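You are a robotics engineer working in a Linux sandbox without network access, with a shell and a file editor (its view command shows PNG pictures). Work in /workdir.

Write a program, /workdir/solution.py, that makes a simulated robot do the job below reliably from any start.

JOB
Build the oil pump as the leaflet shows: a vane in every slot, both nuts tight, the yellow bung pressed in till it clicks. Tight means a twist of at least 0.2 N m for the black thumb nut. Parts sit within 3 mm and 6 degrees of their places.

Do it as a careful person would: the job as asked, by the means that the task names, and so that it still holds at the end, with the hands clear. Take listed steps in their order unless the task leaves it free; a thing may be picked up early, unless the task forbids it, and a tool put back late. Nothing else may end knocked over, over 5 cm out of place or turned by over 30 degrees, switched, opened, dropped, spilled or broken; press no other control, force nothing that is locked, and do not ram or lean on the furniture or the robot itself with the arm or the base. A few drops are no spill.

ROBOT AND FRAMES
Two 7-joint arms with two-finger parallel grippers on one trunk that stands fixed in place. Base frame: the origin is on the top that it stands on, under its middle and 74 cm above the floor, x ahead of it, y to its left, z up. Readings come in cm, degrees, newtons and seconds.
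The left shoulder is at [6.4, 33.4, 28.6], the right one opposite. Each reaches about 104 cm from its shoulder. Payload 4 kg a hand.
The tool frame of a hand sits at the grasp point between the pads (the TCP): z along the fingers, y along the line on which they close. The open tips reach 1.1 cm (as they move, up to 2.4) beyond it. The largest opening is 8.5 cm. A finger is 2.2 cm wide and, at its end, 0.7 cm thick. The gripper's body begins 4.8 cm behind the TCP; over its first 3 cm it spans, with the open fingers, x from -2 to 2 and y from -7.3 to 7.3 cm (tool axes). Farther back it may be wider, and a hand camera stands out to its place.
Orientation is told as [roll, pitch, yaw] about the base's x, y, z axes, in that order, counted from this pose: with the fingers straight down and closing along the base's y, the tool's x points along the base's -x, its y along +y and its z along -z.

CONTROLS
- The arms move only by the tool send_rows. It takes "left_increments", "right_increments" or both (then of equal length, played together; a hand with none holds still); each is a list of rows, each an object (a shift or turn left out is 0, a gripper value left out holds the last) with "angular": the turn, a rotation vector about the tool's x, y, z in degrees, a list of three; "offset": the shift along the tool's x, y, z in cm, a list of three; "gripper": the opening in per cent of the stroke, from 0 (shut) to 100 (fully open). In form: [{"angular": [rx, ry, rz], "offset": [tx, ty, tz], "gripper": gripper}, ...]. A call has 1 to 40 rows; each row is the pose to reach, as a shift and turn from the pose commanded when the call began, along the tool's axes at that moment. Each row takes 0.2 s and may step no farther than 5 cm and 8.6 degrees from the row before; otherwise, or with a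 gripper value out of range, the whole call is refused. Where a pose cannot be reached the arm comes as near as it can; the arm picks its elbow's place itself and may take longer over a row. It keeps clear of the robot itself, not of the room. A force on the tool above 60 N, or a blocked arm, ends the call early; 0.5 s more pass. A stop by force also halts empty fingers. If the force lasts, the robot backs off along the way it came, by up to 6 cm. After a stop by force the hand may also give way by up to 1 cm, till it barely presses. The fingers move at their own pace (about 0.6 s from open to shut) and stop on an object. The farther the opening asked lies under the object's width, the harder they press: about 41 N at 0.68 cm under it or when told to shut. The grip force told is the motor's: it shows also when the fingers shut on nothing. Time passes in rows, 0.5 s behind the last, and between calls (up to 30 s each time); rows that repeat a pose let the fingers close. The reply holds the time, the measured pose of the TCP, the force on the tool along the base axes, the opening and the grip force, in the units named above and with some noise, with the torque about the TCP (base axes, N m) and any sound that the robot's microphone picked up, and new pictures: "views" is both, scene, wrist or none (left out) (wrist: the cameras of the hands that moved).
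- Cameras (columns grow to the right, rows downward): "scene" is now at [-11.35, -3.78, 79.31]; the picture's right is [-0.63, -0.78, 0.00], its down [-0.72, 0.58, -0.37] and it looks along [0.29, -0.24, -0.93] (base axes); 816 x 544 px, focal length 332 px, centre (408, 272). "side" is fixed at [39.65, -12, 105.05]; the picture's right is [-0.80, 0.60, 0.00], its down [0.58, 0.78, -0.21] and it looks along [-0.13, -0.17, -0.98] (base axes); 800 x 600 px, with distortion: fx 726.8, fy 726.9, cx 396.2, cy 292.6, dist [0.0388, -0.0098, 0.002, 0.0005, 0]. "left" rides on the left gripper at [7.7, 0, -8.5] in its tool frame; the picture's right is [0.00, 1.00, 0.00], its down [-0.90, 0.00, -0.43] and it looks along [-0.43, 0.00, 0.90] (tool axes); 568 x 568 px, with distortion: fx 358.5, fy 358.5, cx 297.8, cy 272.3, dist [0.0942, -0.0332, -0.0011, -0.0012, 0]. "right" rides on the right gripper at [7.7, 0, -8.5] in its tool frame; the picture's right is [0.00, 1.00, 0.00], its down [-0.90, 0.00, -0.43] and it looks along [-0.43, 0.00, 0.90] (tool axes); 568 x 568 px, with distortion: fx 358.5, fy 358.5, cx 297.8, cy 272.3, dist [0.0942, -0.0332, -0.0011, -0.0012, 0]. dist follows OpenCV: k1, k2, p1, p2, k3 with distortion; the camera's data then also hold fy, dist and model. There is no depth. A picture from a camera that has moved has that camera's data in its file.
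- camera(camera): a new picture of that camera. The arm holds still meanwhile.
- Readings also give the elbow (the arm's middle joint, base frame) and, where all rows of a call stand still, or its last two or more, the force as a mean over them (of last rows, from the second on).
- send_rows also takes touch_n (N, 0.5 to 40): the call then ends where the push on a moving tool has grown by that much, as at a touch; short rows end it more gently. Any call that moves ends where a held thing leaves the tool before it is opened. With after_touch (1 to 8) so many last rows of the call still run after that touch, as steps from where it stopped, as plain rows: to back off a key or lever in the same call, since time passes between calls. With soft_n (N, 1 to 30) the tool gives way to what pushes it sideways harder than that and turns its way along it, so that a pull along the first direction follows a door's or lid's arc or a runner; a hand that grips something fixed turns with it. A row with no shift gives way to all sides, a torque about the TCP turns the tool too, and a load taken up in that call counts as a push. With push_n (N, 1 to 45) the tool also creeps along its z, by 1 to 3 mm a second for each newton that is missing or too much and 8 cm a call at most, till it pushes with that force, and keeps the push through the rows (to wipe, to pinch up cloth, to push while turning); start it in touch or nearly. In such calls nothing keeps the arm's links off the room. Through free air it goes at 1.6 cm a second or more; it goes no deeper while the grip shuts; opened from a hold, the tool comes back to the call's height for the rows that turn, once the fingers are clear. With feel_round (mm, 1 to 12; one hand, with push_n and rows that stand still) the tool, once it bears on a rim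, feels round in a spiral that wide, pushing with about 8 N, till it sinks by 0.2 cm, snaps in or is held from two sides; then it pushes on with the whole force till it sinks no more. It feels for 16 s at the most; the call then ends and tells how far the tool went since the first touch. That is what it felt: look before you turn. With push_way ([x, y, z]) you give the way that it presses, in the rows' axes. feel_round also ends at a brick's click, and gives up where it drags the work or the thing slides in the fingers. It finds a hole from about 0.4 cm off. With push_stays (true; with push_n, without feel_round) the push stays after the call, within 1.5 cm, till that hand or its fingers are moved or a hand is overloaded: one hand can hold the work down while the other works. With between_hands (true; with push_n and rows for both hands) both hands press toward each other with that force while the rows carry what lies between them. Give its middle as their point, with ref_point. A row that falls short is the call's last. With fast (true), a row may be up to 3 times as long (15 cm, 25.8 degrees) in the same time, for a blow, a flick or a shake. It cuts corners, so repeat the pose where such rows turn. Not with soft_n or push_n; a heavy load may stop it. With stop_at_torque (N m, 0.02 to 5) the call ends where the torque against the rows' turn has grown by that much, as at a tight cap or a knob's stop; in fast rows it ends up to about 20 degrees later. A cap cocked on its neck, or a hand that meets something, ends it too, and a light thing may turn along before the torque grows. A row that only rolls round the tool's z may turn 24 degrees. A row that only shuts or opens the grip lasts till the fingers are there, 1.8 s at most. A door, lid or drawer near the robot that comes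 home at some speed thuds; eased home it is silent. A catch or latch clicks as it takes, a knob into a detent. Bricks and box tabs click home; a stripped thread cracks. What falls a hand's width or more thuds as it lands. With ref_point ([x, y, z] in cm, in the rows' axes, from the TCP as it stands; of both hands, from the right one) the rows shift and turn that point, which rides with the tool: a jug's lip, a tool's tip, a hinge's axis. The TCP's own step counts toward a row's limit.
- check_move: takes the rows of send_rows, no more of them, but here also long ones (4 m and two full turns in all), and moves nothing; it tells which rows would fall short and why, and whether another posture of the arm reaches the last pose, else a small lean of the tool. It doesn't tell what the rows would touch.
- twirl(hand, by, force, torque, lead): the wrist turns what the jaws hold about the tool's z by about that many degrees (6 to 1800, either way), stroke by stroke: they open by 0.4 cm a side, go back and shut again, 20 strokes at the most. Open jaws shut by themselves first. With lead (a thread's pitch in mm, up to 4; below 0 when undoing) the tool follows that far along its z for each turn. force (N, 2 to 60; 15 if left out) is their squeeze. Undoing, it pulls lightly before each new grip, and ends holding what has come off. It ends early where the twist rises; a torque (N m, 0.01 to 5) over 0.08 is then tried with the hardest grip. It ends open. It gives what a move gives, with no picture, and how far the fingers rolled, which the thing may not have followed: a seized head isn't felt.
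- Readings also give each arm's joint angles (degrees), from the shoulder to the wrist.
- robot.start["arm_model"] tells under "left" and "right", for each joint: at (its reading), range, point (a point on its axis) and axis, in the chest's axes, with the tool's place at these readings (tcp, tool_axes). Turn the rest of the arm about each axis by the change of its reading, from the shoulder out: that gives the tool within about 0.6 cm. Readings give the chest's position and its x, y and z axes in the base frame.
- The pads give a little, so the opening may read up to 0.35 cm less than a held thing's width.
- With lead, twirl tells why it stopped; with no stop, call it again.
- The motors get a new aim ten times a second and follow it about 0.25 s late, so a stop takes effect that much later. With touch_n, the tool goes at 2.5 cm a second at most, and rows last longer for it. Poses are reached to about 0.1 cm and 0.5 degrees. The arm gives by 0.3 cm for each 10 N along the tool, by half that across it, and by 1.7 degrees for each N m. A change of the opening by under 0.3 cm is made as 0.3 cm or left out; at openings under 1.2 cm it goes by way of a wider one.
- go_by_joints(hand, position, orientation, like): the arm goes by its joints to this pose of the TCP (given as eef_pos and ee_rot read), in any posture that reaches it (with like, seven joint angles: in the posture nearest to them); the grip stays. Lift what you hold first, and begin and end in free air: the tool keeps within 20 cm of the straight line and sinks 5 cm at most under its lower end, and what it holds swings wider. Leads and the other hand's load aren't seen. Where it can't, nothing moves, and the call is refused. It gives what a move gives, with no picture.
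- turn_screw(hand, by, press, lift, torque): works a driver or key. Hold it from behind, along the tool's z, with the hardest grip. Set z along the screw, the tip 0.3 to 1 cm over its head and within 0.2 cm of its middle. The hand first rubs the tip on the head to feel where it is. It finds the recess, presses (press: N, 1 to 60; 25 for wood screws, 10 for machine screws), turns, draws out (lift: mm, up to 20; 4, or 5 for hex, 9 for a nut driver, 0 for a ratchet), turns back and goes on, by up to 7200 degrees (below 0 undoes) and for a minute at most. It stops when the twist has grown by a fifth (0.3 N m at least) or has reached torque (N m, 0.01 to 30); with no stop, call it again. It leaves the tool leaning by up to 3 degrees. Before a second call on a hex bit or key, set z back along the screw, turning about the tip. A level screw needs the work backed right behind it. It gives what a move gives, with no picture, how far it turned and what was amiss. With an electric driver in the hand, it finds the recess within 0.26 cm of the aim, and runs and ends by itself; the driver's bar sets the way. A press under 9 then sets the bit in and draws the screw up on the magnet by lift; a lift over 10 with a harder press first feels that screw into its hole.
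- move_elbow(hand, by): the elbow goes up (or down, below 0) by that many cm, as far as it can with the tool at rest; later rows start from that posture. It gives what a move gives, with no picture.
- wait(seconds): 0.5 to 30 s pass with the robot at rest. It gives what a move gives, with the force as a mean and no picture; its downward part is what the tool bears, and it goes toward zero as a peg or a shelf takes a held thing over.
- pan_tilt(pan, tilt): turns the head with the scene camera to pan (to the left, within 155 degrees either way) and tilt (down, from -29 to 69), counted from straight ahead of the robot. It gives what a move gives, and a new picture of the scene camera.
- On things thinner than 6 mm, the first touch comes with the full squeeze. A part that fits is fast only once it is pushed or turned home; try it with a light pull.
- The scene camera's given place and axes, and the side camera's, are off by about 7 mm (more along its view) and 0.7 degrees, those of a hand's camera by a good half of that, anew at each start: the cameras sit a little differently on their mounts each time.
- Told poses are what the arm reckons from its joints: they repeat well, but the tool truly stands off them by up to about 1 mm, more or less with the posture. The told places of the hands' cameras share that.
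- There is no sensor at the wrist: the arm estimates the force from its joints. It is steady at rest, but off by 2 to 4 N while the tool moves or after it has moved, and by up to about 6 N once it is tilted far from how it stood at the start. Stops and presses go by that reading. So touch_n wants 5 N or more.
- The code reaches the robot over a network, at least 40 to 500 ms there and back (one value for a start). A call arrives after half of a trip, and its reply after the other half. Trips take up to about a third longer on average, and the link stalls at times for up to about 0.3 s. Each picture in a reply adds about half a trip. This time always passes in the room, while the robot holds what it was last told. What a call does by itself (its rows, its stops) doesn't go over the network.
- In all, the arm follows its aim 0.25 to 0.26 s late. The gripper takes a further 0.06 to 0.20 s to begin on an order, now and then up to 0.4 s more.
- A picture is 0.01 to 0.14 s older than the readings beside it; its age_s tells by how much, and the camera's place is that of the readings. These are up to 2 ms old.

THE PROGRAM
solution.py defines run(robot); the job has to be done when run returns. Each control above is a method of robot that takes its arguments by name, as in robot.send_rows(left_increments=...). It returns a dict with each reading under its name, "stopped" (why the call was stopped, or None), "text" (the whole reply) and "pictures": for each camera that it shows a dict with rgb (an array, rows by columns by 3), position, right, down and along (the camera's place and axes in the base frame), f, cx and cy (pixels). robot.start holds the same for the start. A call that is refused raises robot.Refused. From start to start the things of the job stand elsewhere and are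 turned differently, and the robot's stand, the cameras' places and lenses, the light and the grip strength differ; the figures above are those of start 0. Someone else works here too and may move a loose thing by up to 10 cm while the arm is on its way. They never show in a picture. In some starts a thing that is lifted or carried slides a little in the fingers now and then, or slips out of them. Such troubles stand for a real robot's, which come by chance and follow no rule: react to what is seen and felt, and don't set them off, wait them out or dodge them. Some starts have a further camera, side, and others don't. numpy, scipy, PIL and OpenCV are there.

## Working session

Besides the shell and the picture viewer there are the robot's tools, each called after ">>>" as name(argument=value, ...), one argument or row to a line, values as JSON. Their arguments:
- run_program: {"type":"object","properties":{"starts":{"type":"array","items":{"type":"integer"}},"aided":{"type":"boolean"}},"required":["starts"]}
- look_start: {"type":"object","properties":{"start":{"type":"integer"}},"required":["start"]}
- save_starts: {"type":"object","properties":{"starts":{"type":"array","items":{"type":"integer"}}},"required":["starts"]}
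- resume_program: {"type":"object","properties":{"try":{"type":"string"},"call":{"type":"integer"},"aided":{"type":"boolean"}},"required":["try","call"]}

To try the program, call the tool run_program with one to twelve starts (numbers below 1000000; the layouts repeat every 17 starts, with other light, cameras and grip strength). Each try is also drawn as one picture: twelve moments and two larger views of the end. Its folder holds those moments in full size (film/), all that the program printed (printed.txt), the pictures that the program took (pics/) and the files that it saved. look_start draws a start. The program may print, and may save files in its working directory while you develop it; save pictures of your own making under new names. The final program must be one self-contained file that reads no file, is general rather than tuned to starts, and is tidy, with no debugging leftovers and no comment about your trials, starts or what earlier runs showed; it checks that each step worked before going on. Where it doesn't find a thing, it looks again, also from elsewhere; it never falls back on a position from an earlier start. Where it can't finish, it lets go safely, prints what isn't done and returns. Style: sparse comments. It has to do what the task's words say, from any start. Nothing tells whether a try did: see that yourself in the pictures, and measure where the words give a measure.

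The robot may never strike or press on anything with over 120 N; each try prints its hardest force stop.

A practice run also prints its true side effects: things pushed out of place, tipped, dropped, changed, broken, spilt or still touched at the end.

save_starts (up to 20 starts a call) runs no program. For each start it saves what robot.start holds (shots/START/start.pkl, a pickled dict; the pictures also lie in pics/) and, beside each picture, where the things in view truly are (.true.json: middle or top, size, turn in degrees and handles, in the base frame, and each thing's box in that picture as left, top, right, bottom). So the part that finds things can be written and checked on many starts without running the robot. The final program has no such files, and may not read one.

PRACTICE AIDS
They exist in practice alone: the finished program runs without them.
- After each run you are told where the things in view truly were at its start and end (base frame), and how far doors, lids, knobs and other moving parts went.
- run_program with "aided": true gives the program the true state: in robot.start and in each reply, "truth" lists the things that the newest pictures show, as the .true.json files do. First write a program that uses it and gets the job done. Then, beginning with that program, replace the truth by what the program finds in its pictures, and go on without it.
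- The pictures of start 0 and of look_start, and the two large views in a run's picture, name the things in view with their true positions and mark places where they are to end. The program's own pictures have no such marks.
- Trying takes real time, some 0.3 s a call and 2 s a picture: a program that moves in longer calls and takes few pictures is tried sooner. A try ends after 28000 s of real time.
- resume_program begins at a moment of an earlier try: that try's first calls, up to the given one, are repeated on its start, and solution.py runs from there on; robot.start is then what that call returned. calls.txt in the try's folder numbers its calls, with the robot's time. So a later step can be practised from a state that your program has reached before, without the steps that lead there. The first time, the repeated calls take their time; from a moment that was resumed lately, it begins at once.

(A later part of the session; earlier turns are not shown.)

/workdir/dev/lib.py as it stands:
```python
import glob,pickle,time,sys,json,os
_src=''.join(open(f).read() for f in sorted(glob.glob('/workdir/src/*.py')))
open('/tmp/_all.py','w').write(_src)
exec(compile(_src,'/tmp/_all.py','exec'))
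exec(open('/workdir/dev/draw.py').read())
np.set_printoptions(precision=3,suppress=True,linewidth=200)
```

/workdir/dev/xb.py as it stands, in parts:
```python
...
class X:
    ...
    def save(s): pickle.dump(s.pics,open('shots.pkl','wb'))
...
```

View /workdir/t.png

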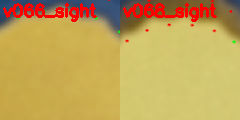

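```bash
cd /workdir && cat dev/show.py; python3 dev/show.py 018_start3 2 200 2 66 68; cp t.png t1.png; python3 dev/show.py 019_start3 2 200 2 66 67; python3 -c "
from PIL import Image
a,b=Image.open('t1.png'),Image.open('t.png');c=Image.new('RGB',(a.width,a.height*2));c.paste(a,(0,0));c.paste(b,(0,a.height));c.save('t.png')"; sed -n 1,400p src/c_shapes.py | grep -n "^D\b\|^D =" ; sed -n '/^D = /,/^SHAPES/p' src/c_shapes.py
```

```text
exec(open('/workdir/dev/lib.py').read())
def load(f):
    d=pickle.load(open(f,'rb'));v=View.__new__(View);v.lens=Lens();v.lens.error=d['lens']
    for k in('rgb','told','jitter','focal','middle','dist','tool','opening'):setattr(v,k,d[k])
    v.size=np.array(v.rgb.shape[1::-1]);v._layers=None
    th=[Thing(k,T) for k,T,h in d['things']];held=[t for t,x in zip(th,d['things']) if x[2]]
    return v,th,held[0] if held else None
if __name__=='__main__':
    run,k,r,cols=sys.argv[1],float(sys.argv[2]),int(sys.argv[3]),int(sys.argv[4]);ims=[]
    for n in sys.argv[5:]:
        plain=n.endswith('p');f=sorted(glob.glob(f'/workdir/runs/{run}/v{int(n.rstrip("p")):03d}_*.pkl'))[-1];v,th,held=load(f)
        c=held.centre if held else apply(v.tool,[0,0,2])-2.5*UP
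        im=draw(v,[] if plain else [t for t in th if t.kind not in('stand','leaflet','unions') and np.linalg.norm(t.centre-c)<12],th,k=k,crop=(c,r))
        cv2.putText(im,os.path.basename(f)[:-4],(3,16),0,.55,(0,0,255),2);ims.append(im)
    sheet(ims,cols,'/workdir/t.png')
105:D = dict(cz=1.72, hc=0.63, bl=14, bw=8.4, br=0.7, bz=0.8, bb=0.1, tl=10.8, tw=6.2, tr=0.8, tz=2.8, tb=0.12, sr=0.39, st=8.38, sb=0.09, ht=6.75, hr=0.46, hb=0.15, hx=6.2, hy=3.4, hh=0.55, hz=1.18, fx=2.12, fw=2.69, fr=1.09, pb=0, ph=0.53, pc=0.73, ki=1.39, ko=1.82, ka=26, kb=62, rb=0, ra=2.53, rw=2.19, rh=0.52, ct=1.32, cb=0.1, cr=1.39, ch=0.51, cc=0.53, rr=2.0, sw=0.3, si=0.9, rx=0.63, vl=0.53, vt=0.25, vh=2.3, vb=0.03, nr=1.29, nh=1.5, nl=0.48, nc=0.8, ni=0.47, gr=1, gs=0.48, gz=0.96, gb=0, kl=12.62, kw=3.6, kz=1.4, kx=5.65, kh=0.28)
D = dict(cz=1.72, hc=0.63, bl=14, bw=8.4, br=0.7, bz=0.8, bb=0.1, tl=10.8, tw=6.2, tr=0.8, tz=2.8, tb=0.12, sr=0.39, st=8.38, sb=0.09, ht=6.75, hr=0.46, hb=0.15, hx=6.2, hy=3.4, hh=0.55, hz=1.18, fx=2.12, fw=2.69, fr=1.09, pb=0, ph=0.53, pc=0.73, ki=1.39, ko=1.82, ka=26, kb=62, rb=0, ra=2.53, rw=2.19, rh=0.52, ct=1.32, cb=0.1, cr=1.39, ch=0.51, cc=0.53, rr=2.0, sw=0.3, si=0.9, rx=0.63, vl=0.53, vt=0.25, vh=2.3, vb=0.03, nr=1.29, nh=1.5, nl=0.48, nc=0.8, ni=0.47, gr=1, gs=0.48, gz=0.96, gb=0, kl=12.62, kw=3.6, kz=1.4, kx=5.65, kh=0.28)


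def flange():
    tip = circle(D['fr'], (STUD, 0), 9, -56, 56)
    half = np.vstack([[[D['fx'], -D['fw']]], tip, [[D['fx'], D['fw']]]])
    return np.vstack([half, -half])


def on_faces(outlines, height):
    return [mark(o, z, face) for o in outlines for z, face in ((height, 1), (0, -1))]


def make_shapes():
    d = type('D', (), D)
    both = -1, 1
    cheeks = [(sx * x, sy * y) for x, y in ((2.9, 0.9), (2.3, 1.9), (3.2, 1.3)) for sx in both for sy in both]
    kidney = np.vstack([circle(d.ko, n=6, start=d.ka, end=d.kb), circle(d.ki, n=6, start=d.kb, end=d.ka)])
    kidneys = [mark(arc * (sx, sy), 0.6, closed=False) for arc in (kidney[:6], kidney[6:]) for sx in both for sy in both]
    edge_angle = np.degrees(np.arcsin(d.sw / d.rr))
    lobe = np.vstack([[[d.si, d.sw]], circle(d.rr, n=7, start=edge_angle, end=60 - edge_angle),
                      spun(np.array([[d.si, -d.sw]]), 60)])
    slot_end = np.array([[d.si, -d.sw], [d.si, d.sw]])
    six = range(0, 360, 60)

    def at(points, z):
        return np.c_[points, np.full(len(points), z)]

    def eyes(r):
        return [circle(r, (s * STUD, 0), 16) for s in both]

    def bolt(r, x, y, low, high):
        return prism(circle(r, (x, y), 6), low, high)

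    return {
        'body': Shape(
            [prism(rounded(d.bl, d.bw, d.br), 0, d.bz, d.bb), prism(rounded(d.tl, d.tw, d.tr), d.bz, d.tz, d.tb),
             prism(circle(d.hc, n=16), d.tz, d.tz + 0.6), prism(circle(0.577, n=6, start=30, end=390), d.tz + 0.6, d.tz + 3),
             prism(circle(d.hr, n=16), d.tz + 2.7, d.ht, d.hb)]
            + [prism(circle(d.sr, (s * STUD, 0), 16), d.tz - 0.3, d.st, d.sb) for s in both]
            + [bolt(d.hh, sx * d.hx, sy * d.hy, d.bz, d.hz) for sx in both for sy in both],
            [mark(o, d.st) for o in eyes(d.sr - d.sb)] + [mark(circle(d.hr - d.hb, n=16), d.ht)],
            at(np.array(cheeks) * 1.4, d.tz)),
        'unions': Shape([rod((s * 3.4, -3.1, 1.75), (s * 3.4, -5.1, 1.75), 0.6, 0.25) for s in both],
                        spots=[(s * 3.4, y, 2.37) for s in both for y in (-3.9, -4.3, -4.7)]),
        'plate': Shape([prism(flange(), 0, 0.6, d.pb)], on_faces(eyes(d.ph) + [circle(d.pc)], 0.6) + kidneys,
                       at(cheeks, 0.6)),
        'ring': Shape([prism(flange(), 0, 2.4, d.rb)], on_faces(eyes(d.rh) + [circle((d.ra, d.rw), n=48)], 2.4),
                      at(cheeks, 2.4)),
        'cover': Shape([prism(flange(), 0, d.ct, d.cb), prism(circle(d.cr), d.ct - 0.3, d.cz, 0.05)],
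                       on_faces(eyes(d.ch), d.ct) + [mark(circle(d.cc), d.cz)], at(cheeks, d.ct)),
        'rotor': Shape([prism(spun(lobe, a), 0, 2.4) for a in six],
                       on_faces([circle(d.rx, n=6, start=30, end=390)], 2.4)
                       + [mark(spun(slot_end, a), 2.4, closed=False) for a in six],
                       at(circle(1.5, n=6, start=30, end=390), 2.4),
                       [prism(circle(d.si / 0.866, n=6, start=30, end=390), 0, 2.4)]),
        'vane': Shape([prism(np.array([[1, 1], [-1, 1], [-1, -1], [1, -1]]) * (d.vl, d.vt), 0, d.vh, step=0.12)],
                      spots=[(x, 0, z) for x in (-0.2, 0, 0.2) for z in (1.7, 2, 2.2)]),
        'nut': Shape([prism(circle(d.nr, n=32), d.nl, d.nh), prism(circle(d.nc), 0, d.nl)], on_faces([circle(d.ni, n=16)], d.nh),
                     np.vstack([at(circle(0.85, n=8), d.nh), at(circle(1.05, n=8), d.nl), at(circle(d.nr + 0.02, n=8), 1)])),
        'bung': Shape([prism(circle(d.gr), d.gz, 2, d.gb), prism(circle(d.gs, n=16), 0, d.gz)],
                      spots=np.vstack([at(circle(0.5, n=6), 2), at(circle(d.gr + 0.02, n=8), 1.5), at(circle(0.3, n=3), 0)])),
        'rack': Shape([prism(rounded(d.kl, d.kw, 0.3), 0, d.kz)] + [bolt(d.kh, s * d.kx, 0, d.kz, d.kz + 0.2) for s in both],
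                      spots=at([(x, y) for x in (-2.1, 2.1) for y in (-1, 0, 1)], d.kz)),
        'block': Shape([prism(rounded(4.8, 3.6, 0.3), 0, 1.4)], [mark(circle(0.6), 1.4)],
                       at([(x, y) for x in (-1.2, 1.2) for y in (-1.1, 1.1)], 1.4)),
        'stand': Shape([prism(rounded(6, 9, 0.2), 0, 0.8), prism(circle(1., n=12), 0.8, PIN_TOP)]),
        'leaflet': Shape([Solid([(s * 21, y, z) for s in both for y, z in ((-9.65, 0), (5.8, 26.5), (9.65, 0))], 1.)],
                         spots=[(x, -9.68 + 0.583 * z, z) for x, z in zip(*pairs((-20.3, 20.3), range(1, 26, 3)))]
                         + [(x, -9.4, 0.5) for x in range(-18, 19, 3)]),
        'print': Shape([box((-21, -9.65, 0), (21, 5.8, 26.5), step=9)],
                       spots=[(x, -9.7 + 0.583 * z, z) for x, z in zip(*pairs(range(-19, 20, 2), np.arange(1, 23, 1.5)))]),
    }


SHAPES = make_shapes()
```

View /workdir/t.png

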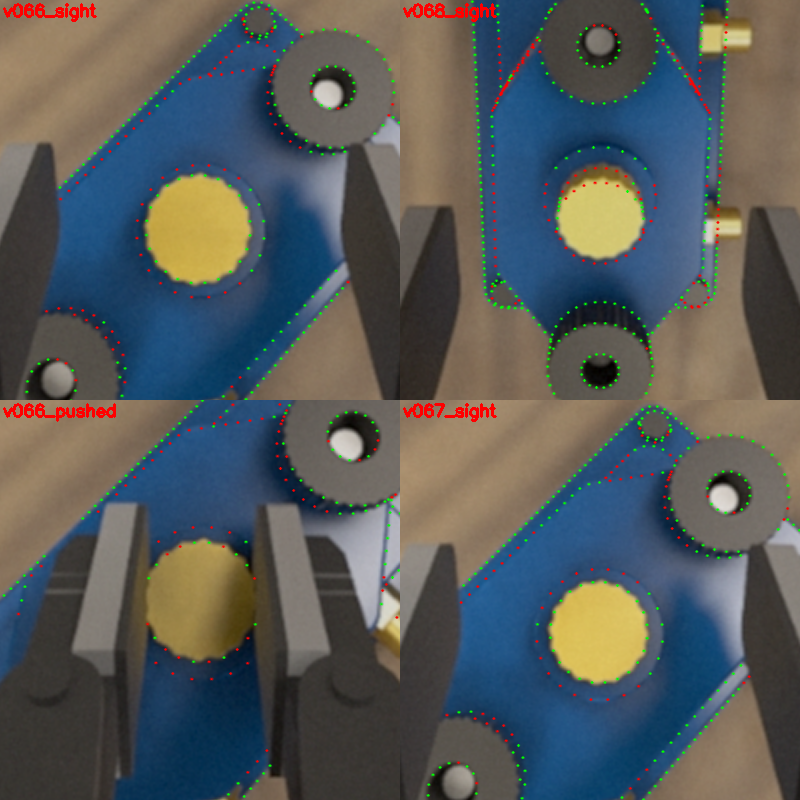

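```bash
cd /workdir && cat src/h_bench.py src/f_find.py
```

```text
TALLEST = 27.
STOCK = {'ring': 1, 'cover': 1, 'rotor': 1, 'plate': 2, 'rack': 2, 'nut': 2, 'bung': 1}
ON_END = about(1, 90)
ON_SIDE = about(0, 90)
FALLEN = {
    'plate': [np.eye(3)],
    'ring': [ON_SIDE],
    'cover': [about(0, 180), ON_SIDE],
    'rotor': [ON_END, ON_END @ about(2, 30)],
    'vane': [ON_END @ about(2, 90), ON_END],
    'nut': [ON_END],
    'bung': [ON_END, about(0, 180)],
}


def resting(kind, R, level):
    """The pose of a part that lies on the bench with its middle over the origin."""
    shape = SHAPES[kind]
    x, y, _ = R @ shape.centre
    return pose([-x, -y, level - (shape.corners @ R.T)[:, 2].min()], R)


class Bench:
    """Finds the things on the bench and keeps track of them."""

    def __init__(self, robot):
        self.cell = cell = Cell(robot)
        rods = [rod(a.foot, a.foot + 32 * UP, 4.9) for a in cell.arms]
        rods += [rod((0, 0, 0), (0, 0, 10), 5.), rod((7, 0, 9), (-10, 0, 9), 3.), rod((0, 0, 9), (-13, 0, 75), 2.2)]
        self.posts = Thing('posts', np.eye(4), Shape(rods))
        self.arm = self.planner = self.body = self.wood = None
        self.overview, self.fitted = [], []

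    def others(self, *but):
        return [self.posts] + [t for t in self.cell.things if t not in but]

    def loose(self, kind):
        return [t for t in self.cell.all(kind) if t not in self.fitted]

    def sweep(self):
        """Pictures from high above, all round the arm's foot."""
        arm, views = self.arm, []
        arm.fingers(STROKE)
        for bearing in sorted(range(-110, 111, 44), reverse=bool(heading(arm.T[:3, 3] - arm.foot) > 0)):
            for reach, back in ((29, 0), (26, 0), (29, 8), (26, 15), (26, 25)):
                toward = bearing - back * np.sign(bearing)
                T = pose(arm.foot + about(2, toward) @ (reach, 0, TALLEST + 5), leaning(toward + 180, 17))
                found = arm.posture([T], arm.q)
                if found and arm.hand_room(T, STROKE) > 2:
                    arm.travel(found[0][0])
                    views.append(arm.look())
                    break
        self.overview = views
        return views

    def park(self, arm):
        arm.travel(arm.posture([pose(arm.foot + (32, 0, TALLEST + 13), leaning(180, 0))], arm.q)[0][0])

    def find_pump(self):
        """Looks round with the arm on whose side the hands stand, then with the other."""
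        cell = self.cell
        arms = cell.arms if sum(a.T[1, 3] for a in cell.arms) > 0 else cell.arms[::-1]
        for arm in arms:
            if arm.T[2, 3] < TALLEST + 7:
                arm.move(shifted(arm.T, (TALLEST + 7 - arm.T[2, 3]) * UP), 3)
        for arm, other in (arms, arms[::-1], arms):
            cell.level = TALLEST
            self.arm, self.planner = arm, Planner(arm)
            self.park(other)
            views = self.sweep()
            body = find_body(views, [self.posts])
            if body and calibrate(views, body, [self.posts], 1.6, 0.05) > 0.45:
                self.body, cell.level = body, 0.
                cell.things = [body] + find_leaflets(views, arm.foot, [self.posts, body])
                return
        raise Trouble("the pump's body is nowhere to be seen")

    def study_pump(self):
        """Close views of the body give its place, the bench's height and how the camera sits."""
        body, views = self.body, []
        for _ in range(7):
            self.arm.travel(self.planner.vantage(body.centre, 19, views))
            views.append(self.arm.look())
            if len(views) >= 4 and calibrate(views, body, self.others(), 0.8, 0.3) > 0.55:
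                break
        else:
            raise Trouble("the pump's body can't be measured")
        self.cell.level = body.T[2, 3]
        for thing in self.cell.things[1:]:
            thing.T = shifted(thing.T, self.cell.level * UP)
        for turned in (0, 180):
            unions = Thing('unions', body.T @ flat(0, 0, 0, turned))
            if tinted('unions', colour(views, unions, self.others())):
                self.cell.things.append(unions)
        self.wood = np.median(shades(self.overview, apply(body.T, np.c_[circle(11), np.zeros(24)]), self.others()), axis=0)

    def rests(self, kind):
        upright = pose([0, 0, self.cell.level + PIN_TOP * (kind == 'plate')])
        return [upright] + [resting(kind, R, self.cell.level) for R in FALLEN.get(kind, ())]

    def seek(self, views, kind, count, centre, reach, least=0.42):
        """Adds the best things of a kind that the views show; they are sought upright first."""
        found = []
        for rest in self.rests(kind):
            if sum(t.score > 0.6 for t in found) < count:
                found += sightings(views, kind, rest, centre, reach, self.others())
        added = []
        for thing in sorted(found, key=lambda t: -t.score):
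            if len(added) < count and thing.score > least and all(thing.clearance(t) > -0.3 for t in self.cell.things):
                self.cell.things.append(thing)
                added.append(thing)
        return added

    def take_stock(self):
        cell, views = self.cell, self.overview
        for kind, count in STOCK.items():
            self.seek(views, kind, count, self.body.centre, 46)
        self.seek(views, 'block', 1, self.body.centre, 46, 0.6)
        for plate in cell.all('plate'):
            if plate.T[2, 3] > 1:
                cell.things.append(Thing('stand', shifted(plate.T, -PIN_TOP * UP)))
        for rack in cell.all('rack'):
            cell.things += [Thing('vane', rack.T @ flat(k * RACK_PITCH, 0, RACK_FLOOR, 90)) for k in (-1, 0, 1)]

    def close_views(self, target, distance, count):
        views = []
        self.arm.fingers(STROKE)
        for _ in range(count):
            self.arm.travel(self.planner.vantage(target, distance, views))
            views.append(self.arm.look())
        return views

    def search(self, kind, near=None):
        """Looks for a part that isn't where it was: round its last place, then over the whole bench."""
        if near is not None:
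            place = np.array([*near[:2], self.cell.level])
            found = self.seek(self.close_views(place, 28, 2), kind, 1, place, 17, 0.5)
            if found:
                return found[0]
        found = self.seek(self.sweep(), kind, 1, self.body.centre, 50)
        if not found:
            raise Trouble(f'no {kind} is to be seen')
        return found[0]

    def confirm(self, part, view):
        """Measures a loose part from close by; false if it isn't there."""
        before, others = part.T, self.others()
        spin = 0.01 if PERIOD.get(part.kind) == 0 and tilt_of(before) < 30 else 10
        holders = [t for t in self.cell.all('rack') if part.kind == 'vane' and t.clearance(part) < 0]
        for rack in holders:
            was = rack.T
            lock_on([Trace(view, rack, others)], rack, slides(rack.centre, 0.5, 0.07, (-1, 0, 1)))
            fit_on_bench([view], rack, others, freedom=(1, 1, 0.1, 0.05, 0.05, 3))
            for vane in self.loose('vane'):
                if np.linalg.norm(vane.centre - rack.centre) < RACK_PITCH + 1:
                    vane.T = rack.T @ inv(was) @ vane.T
        if holders:
            score = fit_on_bench([view], part, others, (2.5, 1.5), (0.08, 0.08, 0.02, 0.3, 0.3, 2))
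        else:
            lock_on([Trace(view, part, others)], part, slides(part.centre, 0.6, 0.07, (-3, 0, 3) if spin > 1 else (0,)))
            score = fit_on_bench([view], part, others, freedom=(1, 1, 0.08, 0.2, 0.2, spin))
        part.score = score
        if score > 0.38 and tinted(part.kind, colour([view], part, others)):
            return True
        part.T = before
        return False

    def free_spots(self, part):
        """Bare places on the bench where the arm moves freely, those near the part first."""
        bearing, reach = pairs(np.arange(-120, 121, 6), np.arange(21, 42, 3))
        places = self.arm.foot + reach[:, None] * (about(2, bearing) @ (1, 0, 0)) + self.cell.level * UP
        radius, spots = part.shape.radius + 2, []
        disc = np.vstack([circle(r, n=14) for r in np.linspace(0.8, radius, 5)])
        for place in sorted(places, key=lambda p: np.linalg.norm(p - part.centre) + abs(np.linalg.norm(p - self.arm.foot) - 31)):
            points = place + np.c_[disc, np.full(len(disc), 0.05)]
            if any(np.linalg.norm(place - s) < 7 for s in spots) or min(t.distance(points) for t in self.others(part)) < 1.5:
                continue
            ratio = shades(self.overview, points, self.others()) / self.wood
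            if len(ratio) >= len(disc) and np.mean((np.ptp(ratio, axis=1) < 0.16 * ratio.mean(1)) & (ratio.min(1) > 0.6)) > 0.97:
                spots.append(place)
                if len(spots) == 4:
                    break
        return spots
PERIOD = {'rotor': 60, 'nut': 0, 'bung': 0}
VIEW_PLAY = (0.03, 0.03, 0.03, 0.04, 0.04, 0.04)


def tinted(kind, rgb):
    """Whether a colour suits a kind of thing."""
    if rgb is None:
        return False
    r, g, b = rgb
    warmth = (r - b) / (max(rgb) + 10)
    if kind in ('body', 'cover'):
        return warmth < -0.06
    if kind in ('bung', 'unions'):
        return warmth > 0.3 and g > 0.72 * r and g - b > 2 * (r - g)
    if kind in ('plate', 'rack', 'block'):
        return warmth > 0.1 and r > 110
    if kind in ('nut', 'vane'):
        return abs(warmth) < 0.27 and max(rgb) < 150
    return abs(warmth) < 0.24


class Chart:
    """The edges in some views, laid on a level plane; their directions are doubled angles."""

    def __init__(self, views, centre, reach, height, others=(), cell=0.18):
        n = 4 * int(reach / cell / 2 + 2)
        self.cell, self.corner = cell, np.array(centre[:2]) - n * cell / 2
        y, x = pairs(*[np.arange(1.5, n, 4) * cell] * 2)
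        coarse = np.c_[np.c_[x, y] + self.corner, np.full(len(x), height)]
        total, self.cover = np.zeros((n, n), np.complex64), np.zeros((n, n), np.float32)
        for view in views:
            uv = cv2.resize(view.project(coarse).reshape(n // 4, n // 4, 2).astype(np.float32), (n, n))
            free = cv2.remap(view.mask([*others, *view.hand()]), uv, None, cv2.INTER_NEAREST)
            free = cv2.erode(free, np.ones((3, 3), np.uint8))
            if free.any():
                image = cv2.GaussianBlur(view.sample(uv), (0, 0), 0.6)
                gx, gy, add = cv2.Sobel(image, -1, 1, 0), cv2.Sobel(image, -1, 0, 1), np.full((1, 3), 1 / 64)
                slope = cv2.transform(gx * gx - gy * gy, add) + 2j * cv2.transform(gx * gy, add)
                total += free * slope / (abs(slope) + 50)
                self.cover += free
        self.edges = total / np.maximum(self.cover, 1)

    def peaks(self, points, directions, lengths, yaws, count, apart):
        """The best places for a flat outline, as score, x, y and yaw."""
        half = int(np.linalg.norm(points, axis=1).max() / self.cell) + 2
        best, best_yaw = np.full(self.cover.shape, -1.), np.zeros(self.cover.shape)
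        parts = np.ascontiguousarray(self.edges.real), np.ascontiguousarray(self.edges.imag)
        for yaw in yaws:
            kernel = np.zeros((2 * half + 1,) * 2, np.complex64)
            i, j = (spun(points, yaw) / self.cell + half).round().astype(int).T
            np.add.at(kernel, (j, i), -lengths * np.exp(2j * np.radians(directions + yaw)) / lengths.sum())
            score = sum(cv2.filter2D(a, -1, np.ascontiguousarray(k), borderType=cv2.BORDER_CONSTANT)
                        for a, k in zip(parts, (kernel.real, kernel.imag)))
            best_yaw[score > best] = yaw
            best = np.maximum(best, score)
        j, i = np.nonzero((best == ndimage.maximum_filter(best, 2 * int(apart / self.cell) + 1)) & (best > 0.1))
        return [(best[b, a], *(self.corner + self.cell * np.array([a, b])), best_yaw[b, a])
                for b, a in sorted(zip(j, i), key=lambda p: -best[p])[:count]]


def outline(kind, rest):
    """The main edges that a resting thing shows from above, and their height."""
    thing, eye = Thing(kind, rest), rest[:3, 3] + 45 * UP
    e = facing_edges(thing, eye)
    e = e[~hidden(eye, apply(rest, e[:, :3]), [thing])]
    points, along = apply(rest, e[:, :3]), e[:, 3:6] @ rest[:3, :3].T
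    lengths = e[:, 12] * np.linalg.norm(along[:, :2], axis=1)
    height = min(points[:, 2], key=lambda z: lengths @ abs(points[:, 2] - z))
    main = abs(points[:, 2] - height) < 0.75
    return points[main, :2], heading(along[main]), lengths[main], height


def traces_of(views, thing, others):
    views = [v for v in views if v.inside(v.project(thing.centre), -40)]
    return [Trace(v, thing, others) for v in views]


def fit_on_bench(views, thing, others, reaches=(4, 2.5, 1.5), freedom=ON_TABLE):
    """Refines a thing's place, and tells how well it then suits the pictures."""
    refine(traces_of(views, thing, others), {thing: freedom}, reaches)
    return agreement(traces_of(views, thing, others))


def sightings(views, kind, rest, centre, reach, others, count=6):
    """Things of one kind that rest in this way near a place, the surest first."""
    points, directions, lengths, height = outline(kind, rest)
    radius = np.linalg.norm(points, axis=1).max()
    period = PERIOD.get(kind, 180) if abs(rest[2, 2]) > 0.9 else 360
    yaws = np.arange(0, period or 1, min(15, 28 / radius))
    chart = Chart(views, centre, reach + radius, height, others, float(np.clip(radius / 16, 0.13, 0.3)))
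    found = []
    for _, x, y, yaw in chart.peaks(points, directions, lengths, yaws, count, min(radius, 2)):
        thing = Thing(kind, flat(x, y, 0, yaw) @ rest)
        thing.score = fit_on_bench(views, thing, others)
        if thing.score > 0.36 and tinted(kind, colour(views, thing, others)):
            found.append(thing)
    return sorted(found, key=lambda t: -t.score)


def calibrate(views, body, others, reach, level_spread):
    """Fits the pump's body in each view alone, then finds the one body and lens error that suit them all."""
    traces = []
    for view in views:
        copy = Thing('body', body.T)
        trace = Trace(view, copy, others)
        if trace.edges[:, 12].sum() > 35:
            lock_on([trace], copy, slides(copy.centre, reach, reach / 8, (-2, 0, 2)))
            refine([Trace(view, copy, others)], {copy: (1, 1, 1, 1, 1, 3)}, (6, 4, 2.5, 1.5))
            trace = Trace(view, copy, others)
            if agreement([trace]) > 0.35:
                trace.thing = body
                traces.append(trace)
    if len(traces) < 2:
        return 0.
    views = [t.view for t in traces]
    freedom = {body: (3, 3, level_spread, 0.02, 0.02, 10), views[0].lens: (0.5, 0.5, 0.8, 0.5, 0.5, 0.5)}
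    refine(traces, freedom, (0, 0))
    traces = [Trace(v, body, others) for v in views]
    refine(traces, {**freedom, **{v: VIEW_PLAY for v in views}}, (4, 2.5, 1.5))
    return agreement(traces)


def find_body(views, others):
    found = [t for v in views for t in sightings([v], 'body', np.eye(4), v.T[:3, 3], 30, others, 2)]
    if not found:
        return None
    return max(found, key=lambda t: sum(o.score for o in found if np.linalg.norm(o.centre - t.centre) < 2.5) + t.score)


def find_leaflets(views, centre, others):
    """Leaflets that stand near a place, found by their lower edge, white margin and print."""
    chart = Chart(views, centre, 62, 0., others, 0.36)
    x = np.arange(-21, 21, 0.3)
    found = []
    for _, px, py, yaw in chart.peaks(np.c_[x, 0 * x], 0 * x, 1 + 0 * x, np.arange(0, 180, 1.5), 30, 3):
        for side in (0, 180):
            thing = Thing('leaflet', flat(px, py, 0, yaw + side) @ pose([0, 9.65, 0]))
            traces = [Trace(v, thing, others) for v in views]
            along, turns = pairs(np.arange(-12, 12, 0.3), (-1, 0, 1))
            lock_on(traces, thing, thing.T @ pose(np.c_[along, 0 * along, 0 * along], about(2, turns)) @ inv(thing.T))
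            traces = [Trace(v, thing, others) for v in views]
            refine(traces, {thing: ON_TABLE}, (8, 4, 2.5))
            margin, face = (shades(views, apply(thing.T, SHAPES[k].spots), [thing, *others]) for k in ('leaflet', 'print'))
            if len(margin) > 15 and len(face) > 40:
                white = np.mean(margin.min(1) > 0.74 * margin.max(1))
                blue = np.mean(face[:, 2] > 1.1 * face[:, 0])
                thing.score = agreement(traces) * white * min(1, blue / 0.06)
                found.append(thing)
    kept = []
    for thing in sorted(found, key=lambda t: -t.score):
        if thing.score > 0.25 and all(np.linalg.norm(thing.centre - k.centre) > 30 for k in kept):
            kept.append(thing)
    return kept
```

```bash
cd /workdir && cat src/d_vision.py; sed -n 1,30p src/a_geom.py; grep -n "^def \|^class \|    def " src/a_geom.py src/c_shapes.py | cut -d: -f3 | tr '\n' ' '
```

```text
MOUNT = pose([7.7, 0, -8.5], about(1, -25.6) @ about(2, 90))


class Lens:
    """How a camera truly sits against its told place."""

    def __init__(self):
        self.error = np.zeros(6)


def nudge(six):
    return pose(six[:3], turn(six[3:]))


class View:
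    def __init__(self, picture, lens, tool, opening):
        self.lens, self.tool, self.opening = lens, tool, opening
        u, _, v = np.linalg.svd(np.array([picture['right'], picture['down'], picture['along']], float).T)
        self.told = pose(picture['position'], u @ v)
        self.jitter = np.zeros(6)
        self.focal = np.array([picture['f'], picture.get('fy', picture['f'])], float)
        self.middle = np.array([picture['cx'], picture['cy']], float)
        self.dist = np.array(picture.get('dist', np.zeros(5)), float)
        self.rgb = np.ascontiguousarray(picture['rgb'][..., :3])
        self.size = np.array(self.rgb.shape[1::-1])
        self._layers = None

    @property
    def T(self):
        return self.told @ nudge(self.lens.error + self.jitter)

    @property
    def layers(self):
        """The smoothed picture and its two slopes."""
        if self._layers is None:
            image = cv2.GaussianBlur(self.rgb.astype(np.float32), (0, 0), 0.7)
            self._layers = (image, cv2.Sobel(image, -1, 1, 0) / 8, cv2.Sobel(image, -1, 0, 1) / 8)
        return self._layers

    def project(self, points):
        c = apply(inv(self.T), points)
        x, y = np.moveaxis(np.clip(c[..., :2] / np.maximum(c[..., 2:], 1e-3), -1.5, 1.5), -1, 0)
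        k1, k2, p1, p2, k3 = self.dist
        r = x * x + y * y
        s = np.minimum(r, 2)
        k = 1 + s * (k1 + s * (k2 + s * k3))
        bent = [x * k + 2 * p1 * x * y + p2 * (r + 2 * x * x), y * k + 2 * p2 * x * y + p1 * (r + 2 * y * y)]
        return np.stack(bent, -1) * self.focal + self.middle

    def inside(self, uv, margin=4):
        return ((uv > margin) & (uv < self.size - 1 - margin)).all(-1)

    def sample(self, uv, layer=0):
        maps = np.ascontiguousarray(uv, np.float32).reshape(len(uv), -1, 2)
        return cv2.remap(self.layers[layer], maps, None, cv2.INTER_LINEAR,
                         borderMode=cv2.BORDER_REPLICATE).reshape(uv.shape[:-1] + (3,))

    def hand(self):
        return [Thing('hand', self.tool, Hand.at(self.opening).front)]

    def sees(self, points, things):
        """Which points lie in the picture with nothing in front of them."""
        seen = self.inside(self.project(points))
        return seen & ~hidden(self.T[:3, 3], points, things, seen)

    def mask(self, things):
        """Where the picture shows none of these things."""
        free = np.ones(self.rgb.shape[:2], np.uint8)
        for thing in things:
            for solid in thing.shape.solids:
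                points = apply(thing.T, np.vstack([solid.corners, solid.edges[:, :3]]))
                points = points[apply(inv(self.T), points)[:, 2] > 0.5]
                if len(points) > 2:
                    cv2.fillConvexPoly(free, cv2.convexHull(self.project(points).astype(np.int32)), 0)
        return cv2.erode(free, np.ones((7, 7), np.uint8))


def hidden(eye, points, things, among=None):
    out = np.zeros(len(points), bool)
    index = np.arange(len(points)) if among is None else np.flatnonzero(among)
    rays = unit(points - eye)

    def passing(index, centre, radius):
        to = centre - eye
        return index[to @ to - np.maximum(rays[index] @ to, 0) ** 2 < radius ** 2]

    for thing in things:
        near = passing(index, thing.centre, thing.shape.radius)
        if len(near):
            back = inv(thing.T)
            for solid in thing.shape.solids:
                i = passing(near[~out[near]], apply(thing.T, solid.centre), solid.radius)
                if len(i):
                    out[i] = solid.hides(apply(back, eye), apply(back, points[i]))
    return out


def facing_edges(thing, eye):
    e = thing.shape.edges
    to_eye = unit(apply(inv(thing.T), eye) - e[:, :3])
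    a, b = (e[:, 6:9] * to_eye).sum(1), (e[:, 9:12] * to_eye).sum(1)
    return e[((a > 0) != (b > 0)) | ((e[:, 13] > 0) & (np.minimum(a, b) > 0.1))]


class Trace:
    """The edges of one thing that a view can show, and where the picture has them."""

    def __init__(self, view, thing, others=()):
        self.view, self.thing = view, thing
        eye = view.T[:3, 3]
        e = facing_edges(thing, eye)
        points = apply(thing.T, e[:, :3])
        seen = view.sees(points, [thing] + [t for t in others if t is not thing])
        if thing.kind != 'pads' and seen.any():
            for side in ((0, 0.08, 0), (0.08, -0.05, 0), (-0.08, -0.05, 0)):
                seen &= ~hidden(eye, points + view.T[:3, :3] @ side, view.hand(), seen)
        self.edges = e[seen]
        self.update()
        self.share = np.minimum(self.stretch * self.edges[:, 12] / 4, 1)
        self.target, self.weight = self.uv, 0 * self.share

    def update(self):
        self.points = apply(self.thing.T, self.edges[:, :3])
        self.uv = self.view.project(self.points)
        along = self.view.project(self.points + 0.01 * self.edges[:, 3:6] @ self.thing.T[:3, :3].T) - self.uv
        self.stretch = np.linalg.norm(along, axis=1) / 0.01
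        self.normal = unit(along) @ [[0, 1], [-1, 0]]

    def strength(self, uv):
        """How clearly the picture has an edge that runs the right way at these places."""
        gx, gy = self.view.sample(uv, 1), self.view.sample(uv, 2)
        nx, ny = self.normal[:, 0, None, None], self.normal[:, 1, None, None]
        across, along = np.linalg.norm(gx * nx + gy * ny, axis=2), np.linalg.norm(gx * ny - gy * nx, axis=2)
        return np.maximum(across - 0.7 * along, 0)

    def match(self, reach):
        if not len(self.edges):
            return
        self.update()
        offsets = np.arange(-np.ceil(reach * 2) - 1, np.ceil(reach * 2) + 2) / 2
        s = self.strength(self.uv[:, None] + offsets[:, None] * self.normal[:, None])
        peak = (s[:, 1:-1] >= s[:, :-2]) & (s[:, 1:-1] > s[:, 2:])
        clear = s[:, 1:-1] ** 2 / (s[:, 1:-1] ** 2 + 36)
        rank = peak * clear * s[:, 1:-1] ** 0.3 * np.exp(-(offsets[1:-1] / reach) ** 2)
        row, i = np.arange(len(s)), rank.argmax(1)
        left, mid, right = s[row, i], s[row, i + 1], s[row, i + 2]
        offset = offsets[i + 1] + 0.25 * np.clip((left - right) / np.minimum(left - 2 * mid + right, -1e-6), -1, 1)
        self.target = self.uv + offset[:, None] * self.normal
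        self.weight = self.share * (peak * clear)[row, i]

    def misses(self):
        self.update()
        return ((self.uv - self.target) * self.normal).sum(1)

    def pull(self):
        """How each miss changes as its point moves along the base axes."""
        T = self.view.T
        c = apply(inv(T), self.points)
        g = self.normal * self.view.focal / c[:, 2:]
        return np.c_[g, -(g * c[:, :2]).sum(1) / c[:, 2]] @ T[:3, :3].T

    def agreement(self):
        self.match(2)
        return (self.weight * np.exp(-(self.misses() / 1.3) ** 2)).sum(), self.share.sum()


def levers(points, pull, T):
    """How the misses change with shifts and turns of a frame, along its own axes."""
    R = T[:3, :3]
    return np.hstack([pull @ R, np.radians(np.cross(points - T[:3, 3], pull)) @ R])


ON_TABLE = (3, 3, 0.03, 0.05, 0.05, 30)


def refine(traces, freedom, reaches=(5, 3, 2, 1.5), axes=None, prior=None):
    """Moves things, lenses and views till model and picture edges meet.

    freedom maps each of them to the spread of its three shifts and turns; things move along the given axes.
    """
    axes = np.eye(3) if axes is None else axes
    keys = list(freedom)
    slot = {key: slice(6 * i, 6 * i + 6) for i, key in enumerate(keys)}
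    stiffness = 1 / np.concatenate([np.array(freedom[k], float) for k in keys]) ** 2
    moved = np.concatenate([k.error if isinstance(k, Lens) else k.jitter if isinstance(k, View) else np.zeros(6)
                            for k in keys])
    traces = [t for t in traces if len(t.edges)]
    H = np.diag(stiffness)
    for reach in reaches:
        if reach:
            for trace in traces:
                trace.match(reach)
        for _ in range(3):
            H, g = np.diag(stiffness), stiffness * moved
            for trace in traces:
                miss, pull = trace.misses(), trace.pull()
                weight = trace.weight / (1 + (miss / (0.4 * (reach or 20))) ** 2) ** 2
                camera = -levers(trace.points, pull, trace.view.T)
                blocks = [(slot[k], J) for k, J in (
                    (trace.thing, levers(trace.points, pull, pose(trace.thing.centre, axes))),
                    (trace.view, camera), (trace.view.lens, camera)) if k in slot]
                for i, A in blocks:
                    g[i] += A.T @ (weight * miss)
                    for j, B in blocks:
                        H[i, j] += A.T @ (weight[:, None] * B)
            step = -np.linalg.solve(H, g)
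            moved += step
            for key in keys:
                d = step[slot[key]]
                if isinstance(key, Lens):
                    key.error = key.error + d
                elif isinstance(key, View):
                    key.jitter = key.jitter + d
                else:
                    frame = pose(key.centre, axes)
                    key.T = frame @ nudge(d) @ inv(frame) @ key.T
    spread = np.sqrt(np.diag(np.linalg.inv(H)))
    return {key: spread[slot[key]] for key in keys}


def agreement(traces):
    """The share of the expected edges that the pictures show."""
    found, expected = np.sum([t.agreement() for t in traces if len(t.edges)] + [(0, 2)], axis=0)
    return found / expected


def lock_on(traces, thing, moves):
    """Puts the thing at the one of many moves (poses in the base frame) that suits the pictures best."""
    score = np.zeros(len(moves))
    for trace in traces:
        if len(trace.edges):
            trace.update()
            uv = trace.view.project(apply(moves, trace.points)).swapaxes(0, 1)
            s = trace.strength(uv) * trace.view.inside(uv)
            score += trace.share @ (s / (s + 6))
    thing.T = moves[score.argmax()] @ thing.T


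def slides(centre, reach, step, turns=(0,)):
    x, y, a = pairs(*[np.arange(-reach, reach + 1e-6, step)] * 2, turns)
    return pose(np.c_[x, y, 0 * x] + centre, about(2, a)) @ pose(-centre)


def shades(views, points, others):
    """The colours that the views show at these points."""
    seen = [(view, points[view.sees(points, [*others, *view.hand()])]) for view in views]
    return np.vstack([np.zeros((0, 3))] + [view.sample(view.project(p)) for view, p in seen if len(p)])


def colour(views, thing, others=()):
    """The thing's typical colour in these views, or None."""
    found = shades(views, apply(thing.T, thing.shape.spots), [t for t in (thing, *others) if t.kind != 'vane'])
    return np.median(found, axis=0) if len(found) else None
"""Builds the oil pump: port plate, rotor, cam ring, six vanes, port plate, cover, two thumb nuts, bung.

Lengths are in cm and angles in degrees. A pose is a 4x4 matrix in the robot's base frame.
"""
import itertools

import cv2
import numpy as np
from scipy import ndimage, spatial
from scipy.spatial.transform import Rotation

UP = np.array([0., 0., 1.])
DOWN = np.diag([-1., 1., -1.])


class Trouble(Exception):
    """A step didn't work; it may be tried again."""


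class Refusal(Trouble):
    """The robot wouldn't make a move."""


class Lost(Trouble):
    """A part has left the fingers, or isn't where it was last seen."""

    def __init__(self, part, how):
        super().__init__(f'the {part.kind} {how}')
        self.part = part

class Trouble(Exception) class Refusal(Trouble) class Lost(Trouble)     def __init__(self, part, how) def unit(v) def about(axis, angle) def turn(vector) def turn_of(R) def pose(p=(0, 0, 0), R=np.eye(3)) def flat(x, y, z=0., yaw=0.) def inv(T) def apply(T, points) def shifted(T, d) def swung(T, centre, angle) def gap(A, B) def between(A, B, share) def wrap(a, period=360.) def heading(v) def yaw_of(T) def tilt_of(T) def leaning(toward, lean) def pairs(*values) class Solid     def __init__(self, corners, step=0.25)     def distance(self, points)     def hides(self, eye, points) def edge(a, b, n1, n2, step=0.25) def mark(outline, z, face=1, closed=True) def circle(r, centre=(0, 0), n=24, start=0., end=360.) def rounded(length, width, r, centre=(0, 0)) def spun(points, angle) def prism(outline, low, high, bevel=0., step=0.25) def box(low, high, T=np.eye(4), step=0.25) def rod(a, b, r, step=2.) class Shape     def __init__(self, solids, marks=(), spots=(), core=()) def flange() def on_faces(outlines, height) def make_shapes()     def at(points, z)     def eyes(r)     def bolt(r, x, y, low, high) def tip_reach(opening) class Hand     def __init__(self, opening)         def link(a, b, half_x, r)         def block(x0, x1, y0, y1, z0, z1)     def at(cls, opening) def box_distance(poses, half, points) def line_distance(points, a, b) class Thing     def __init__(self, kind, T, shape=None)     def centre(self)     def distance(self, points, within=3.)     def clearance(self, other, within=3.) 
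```

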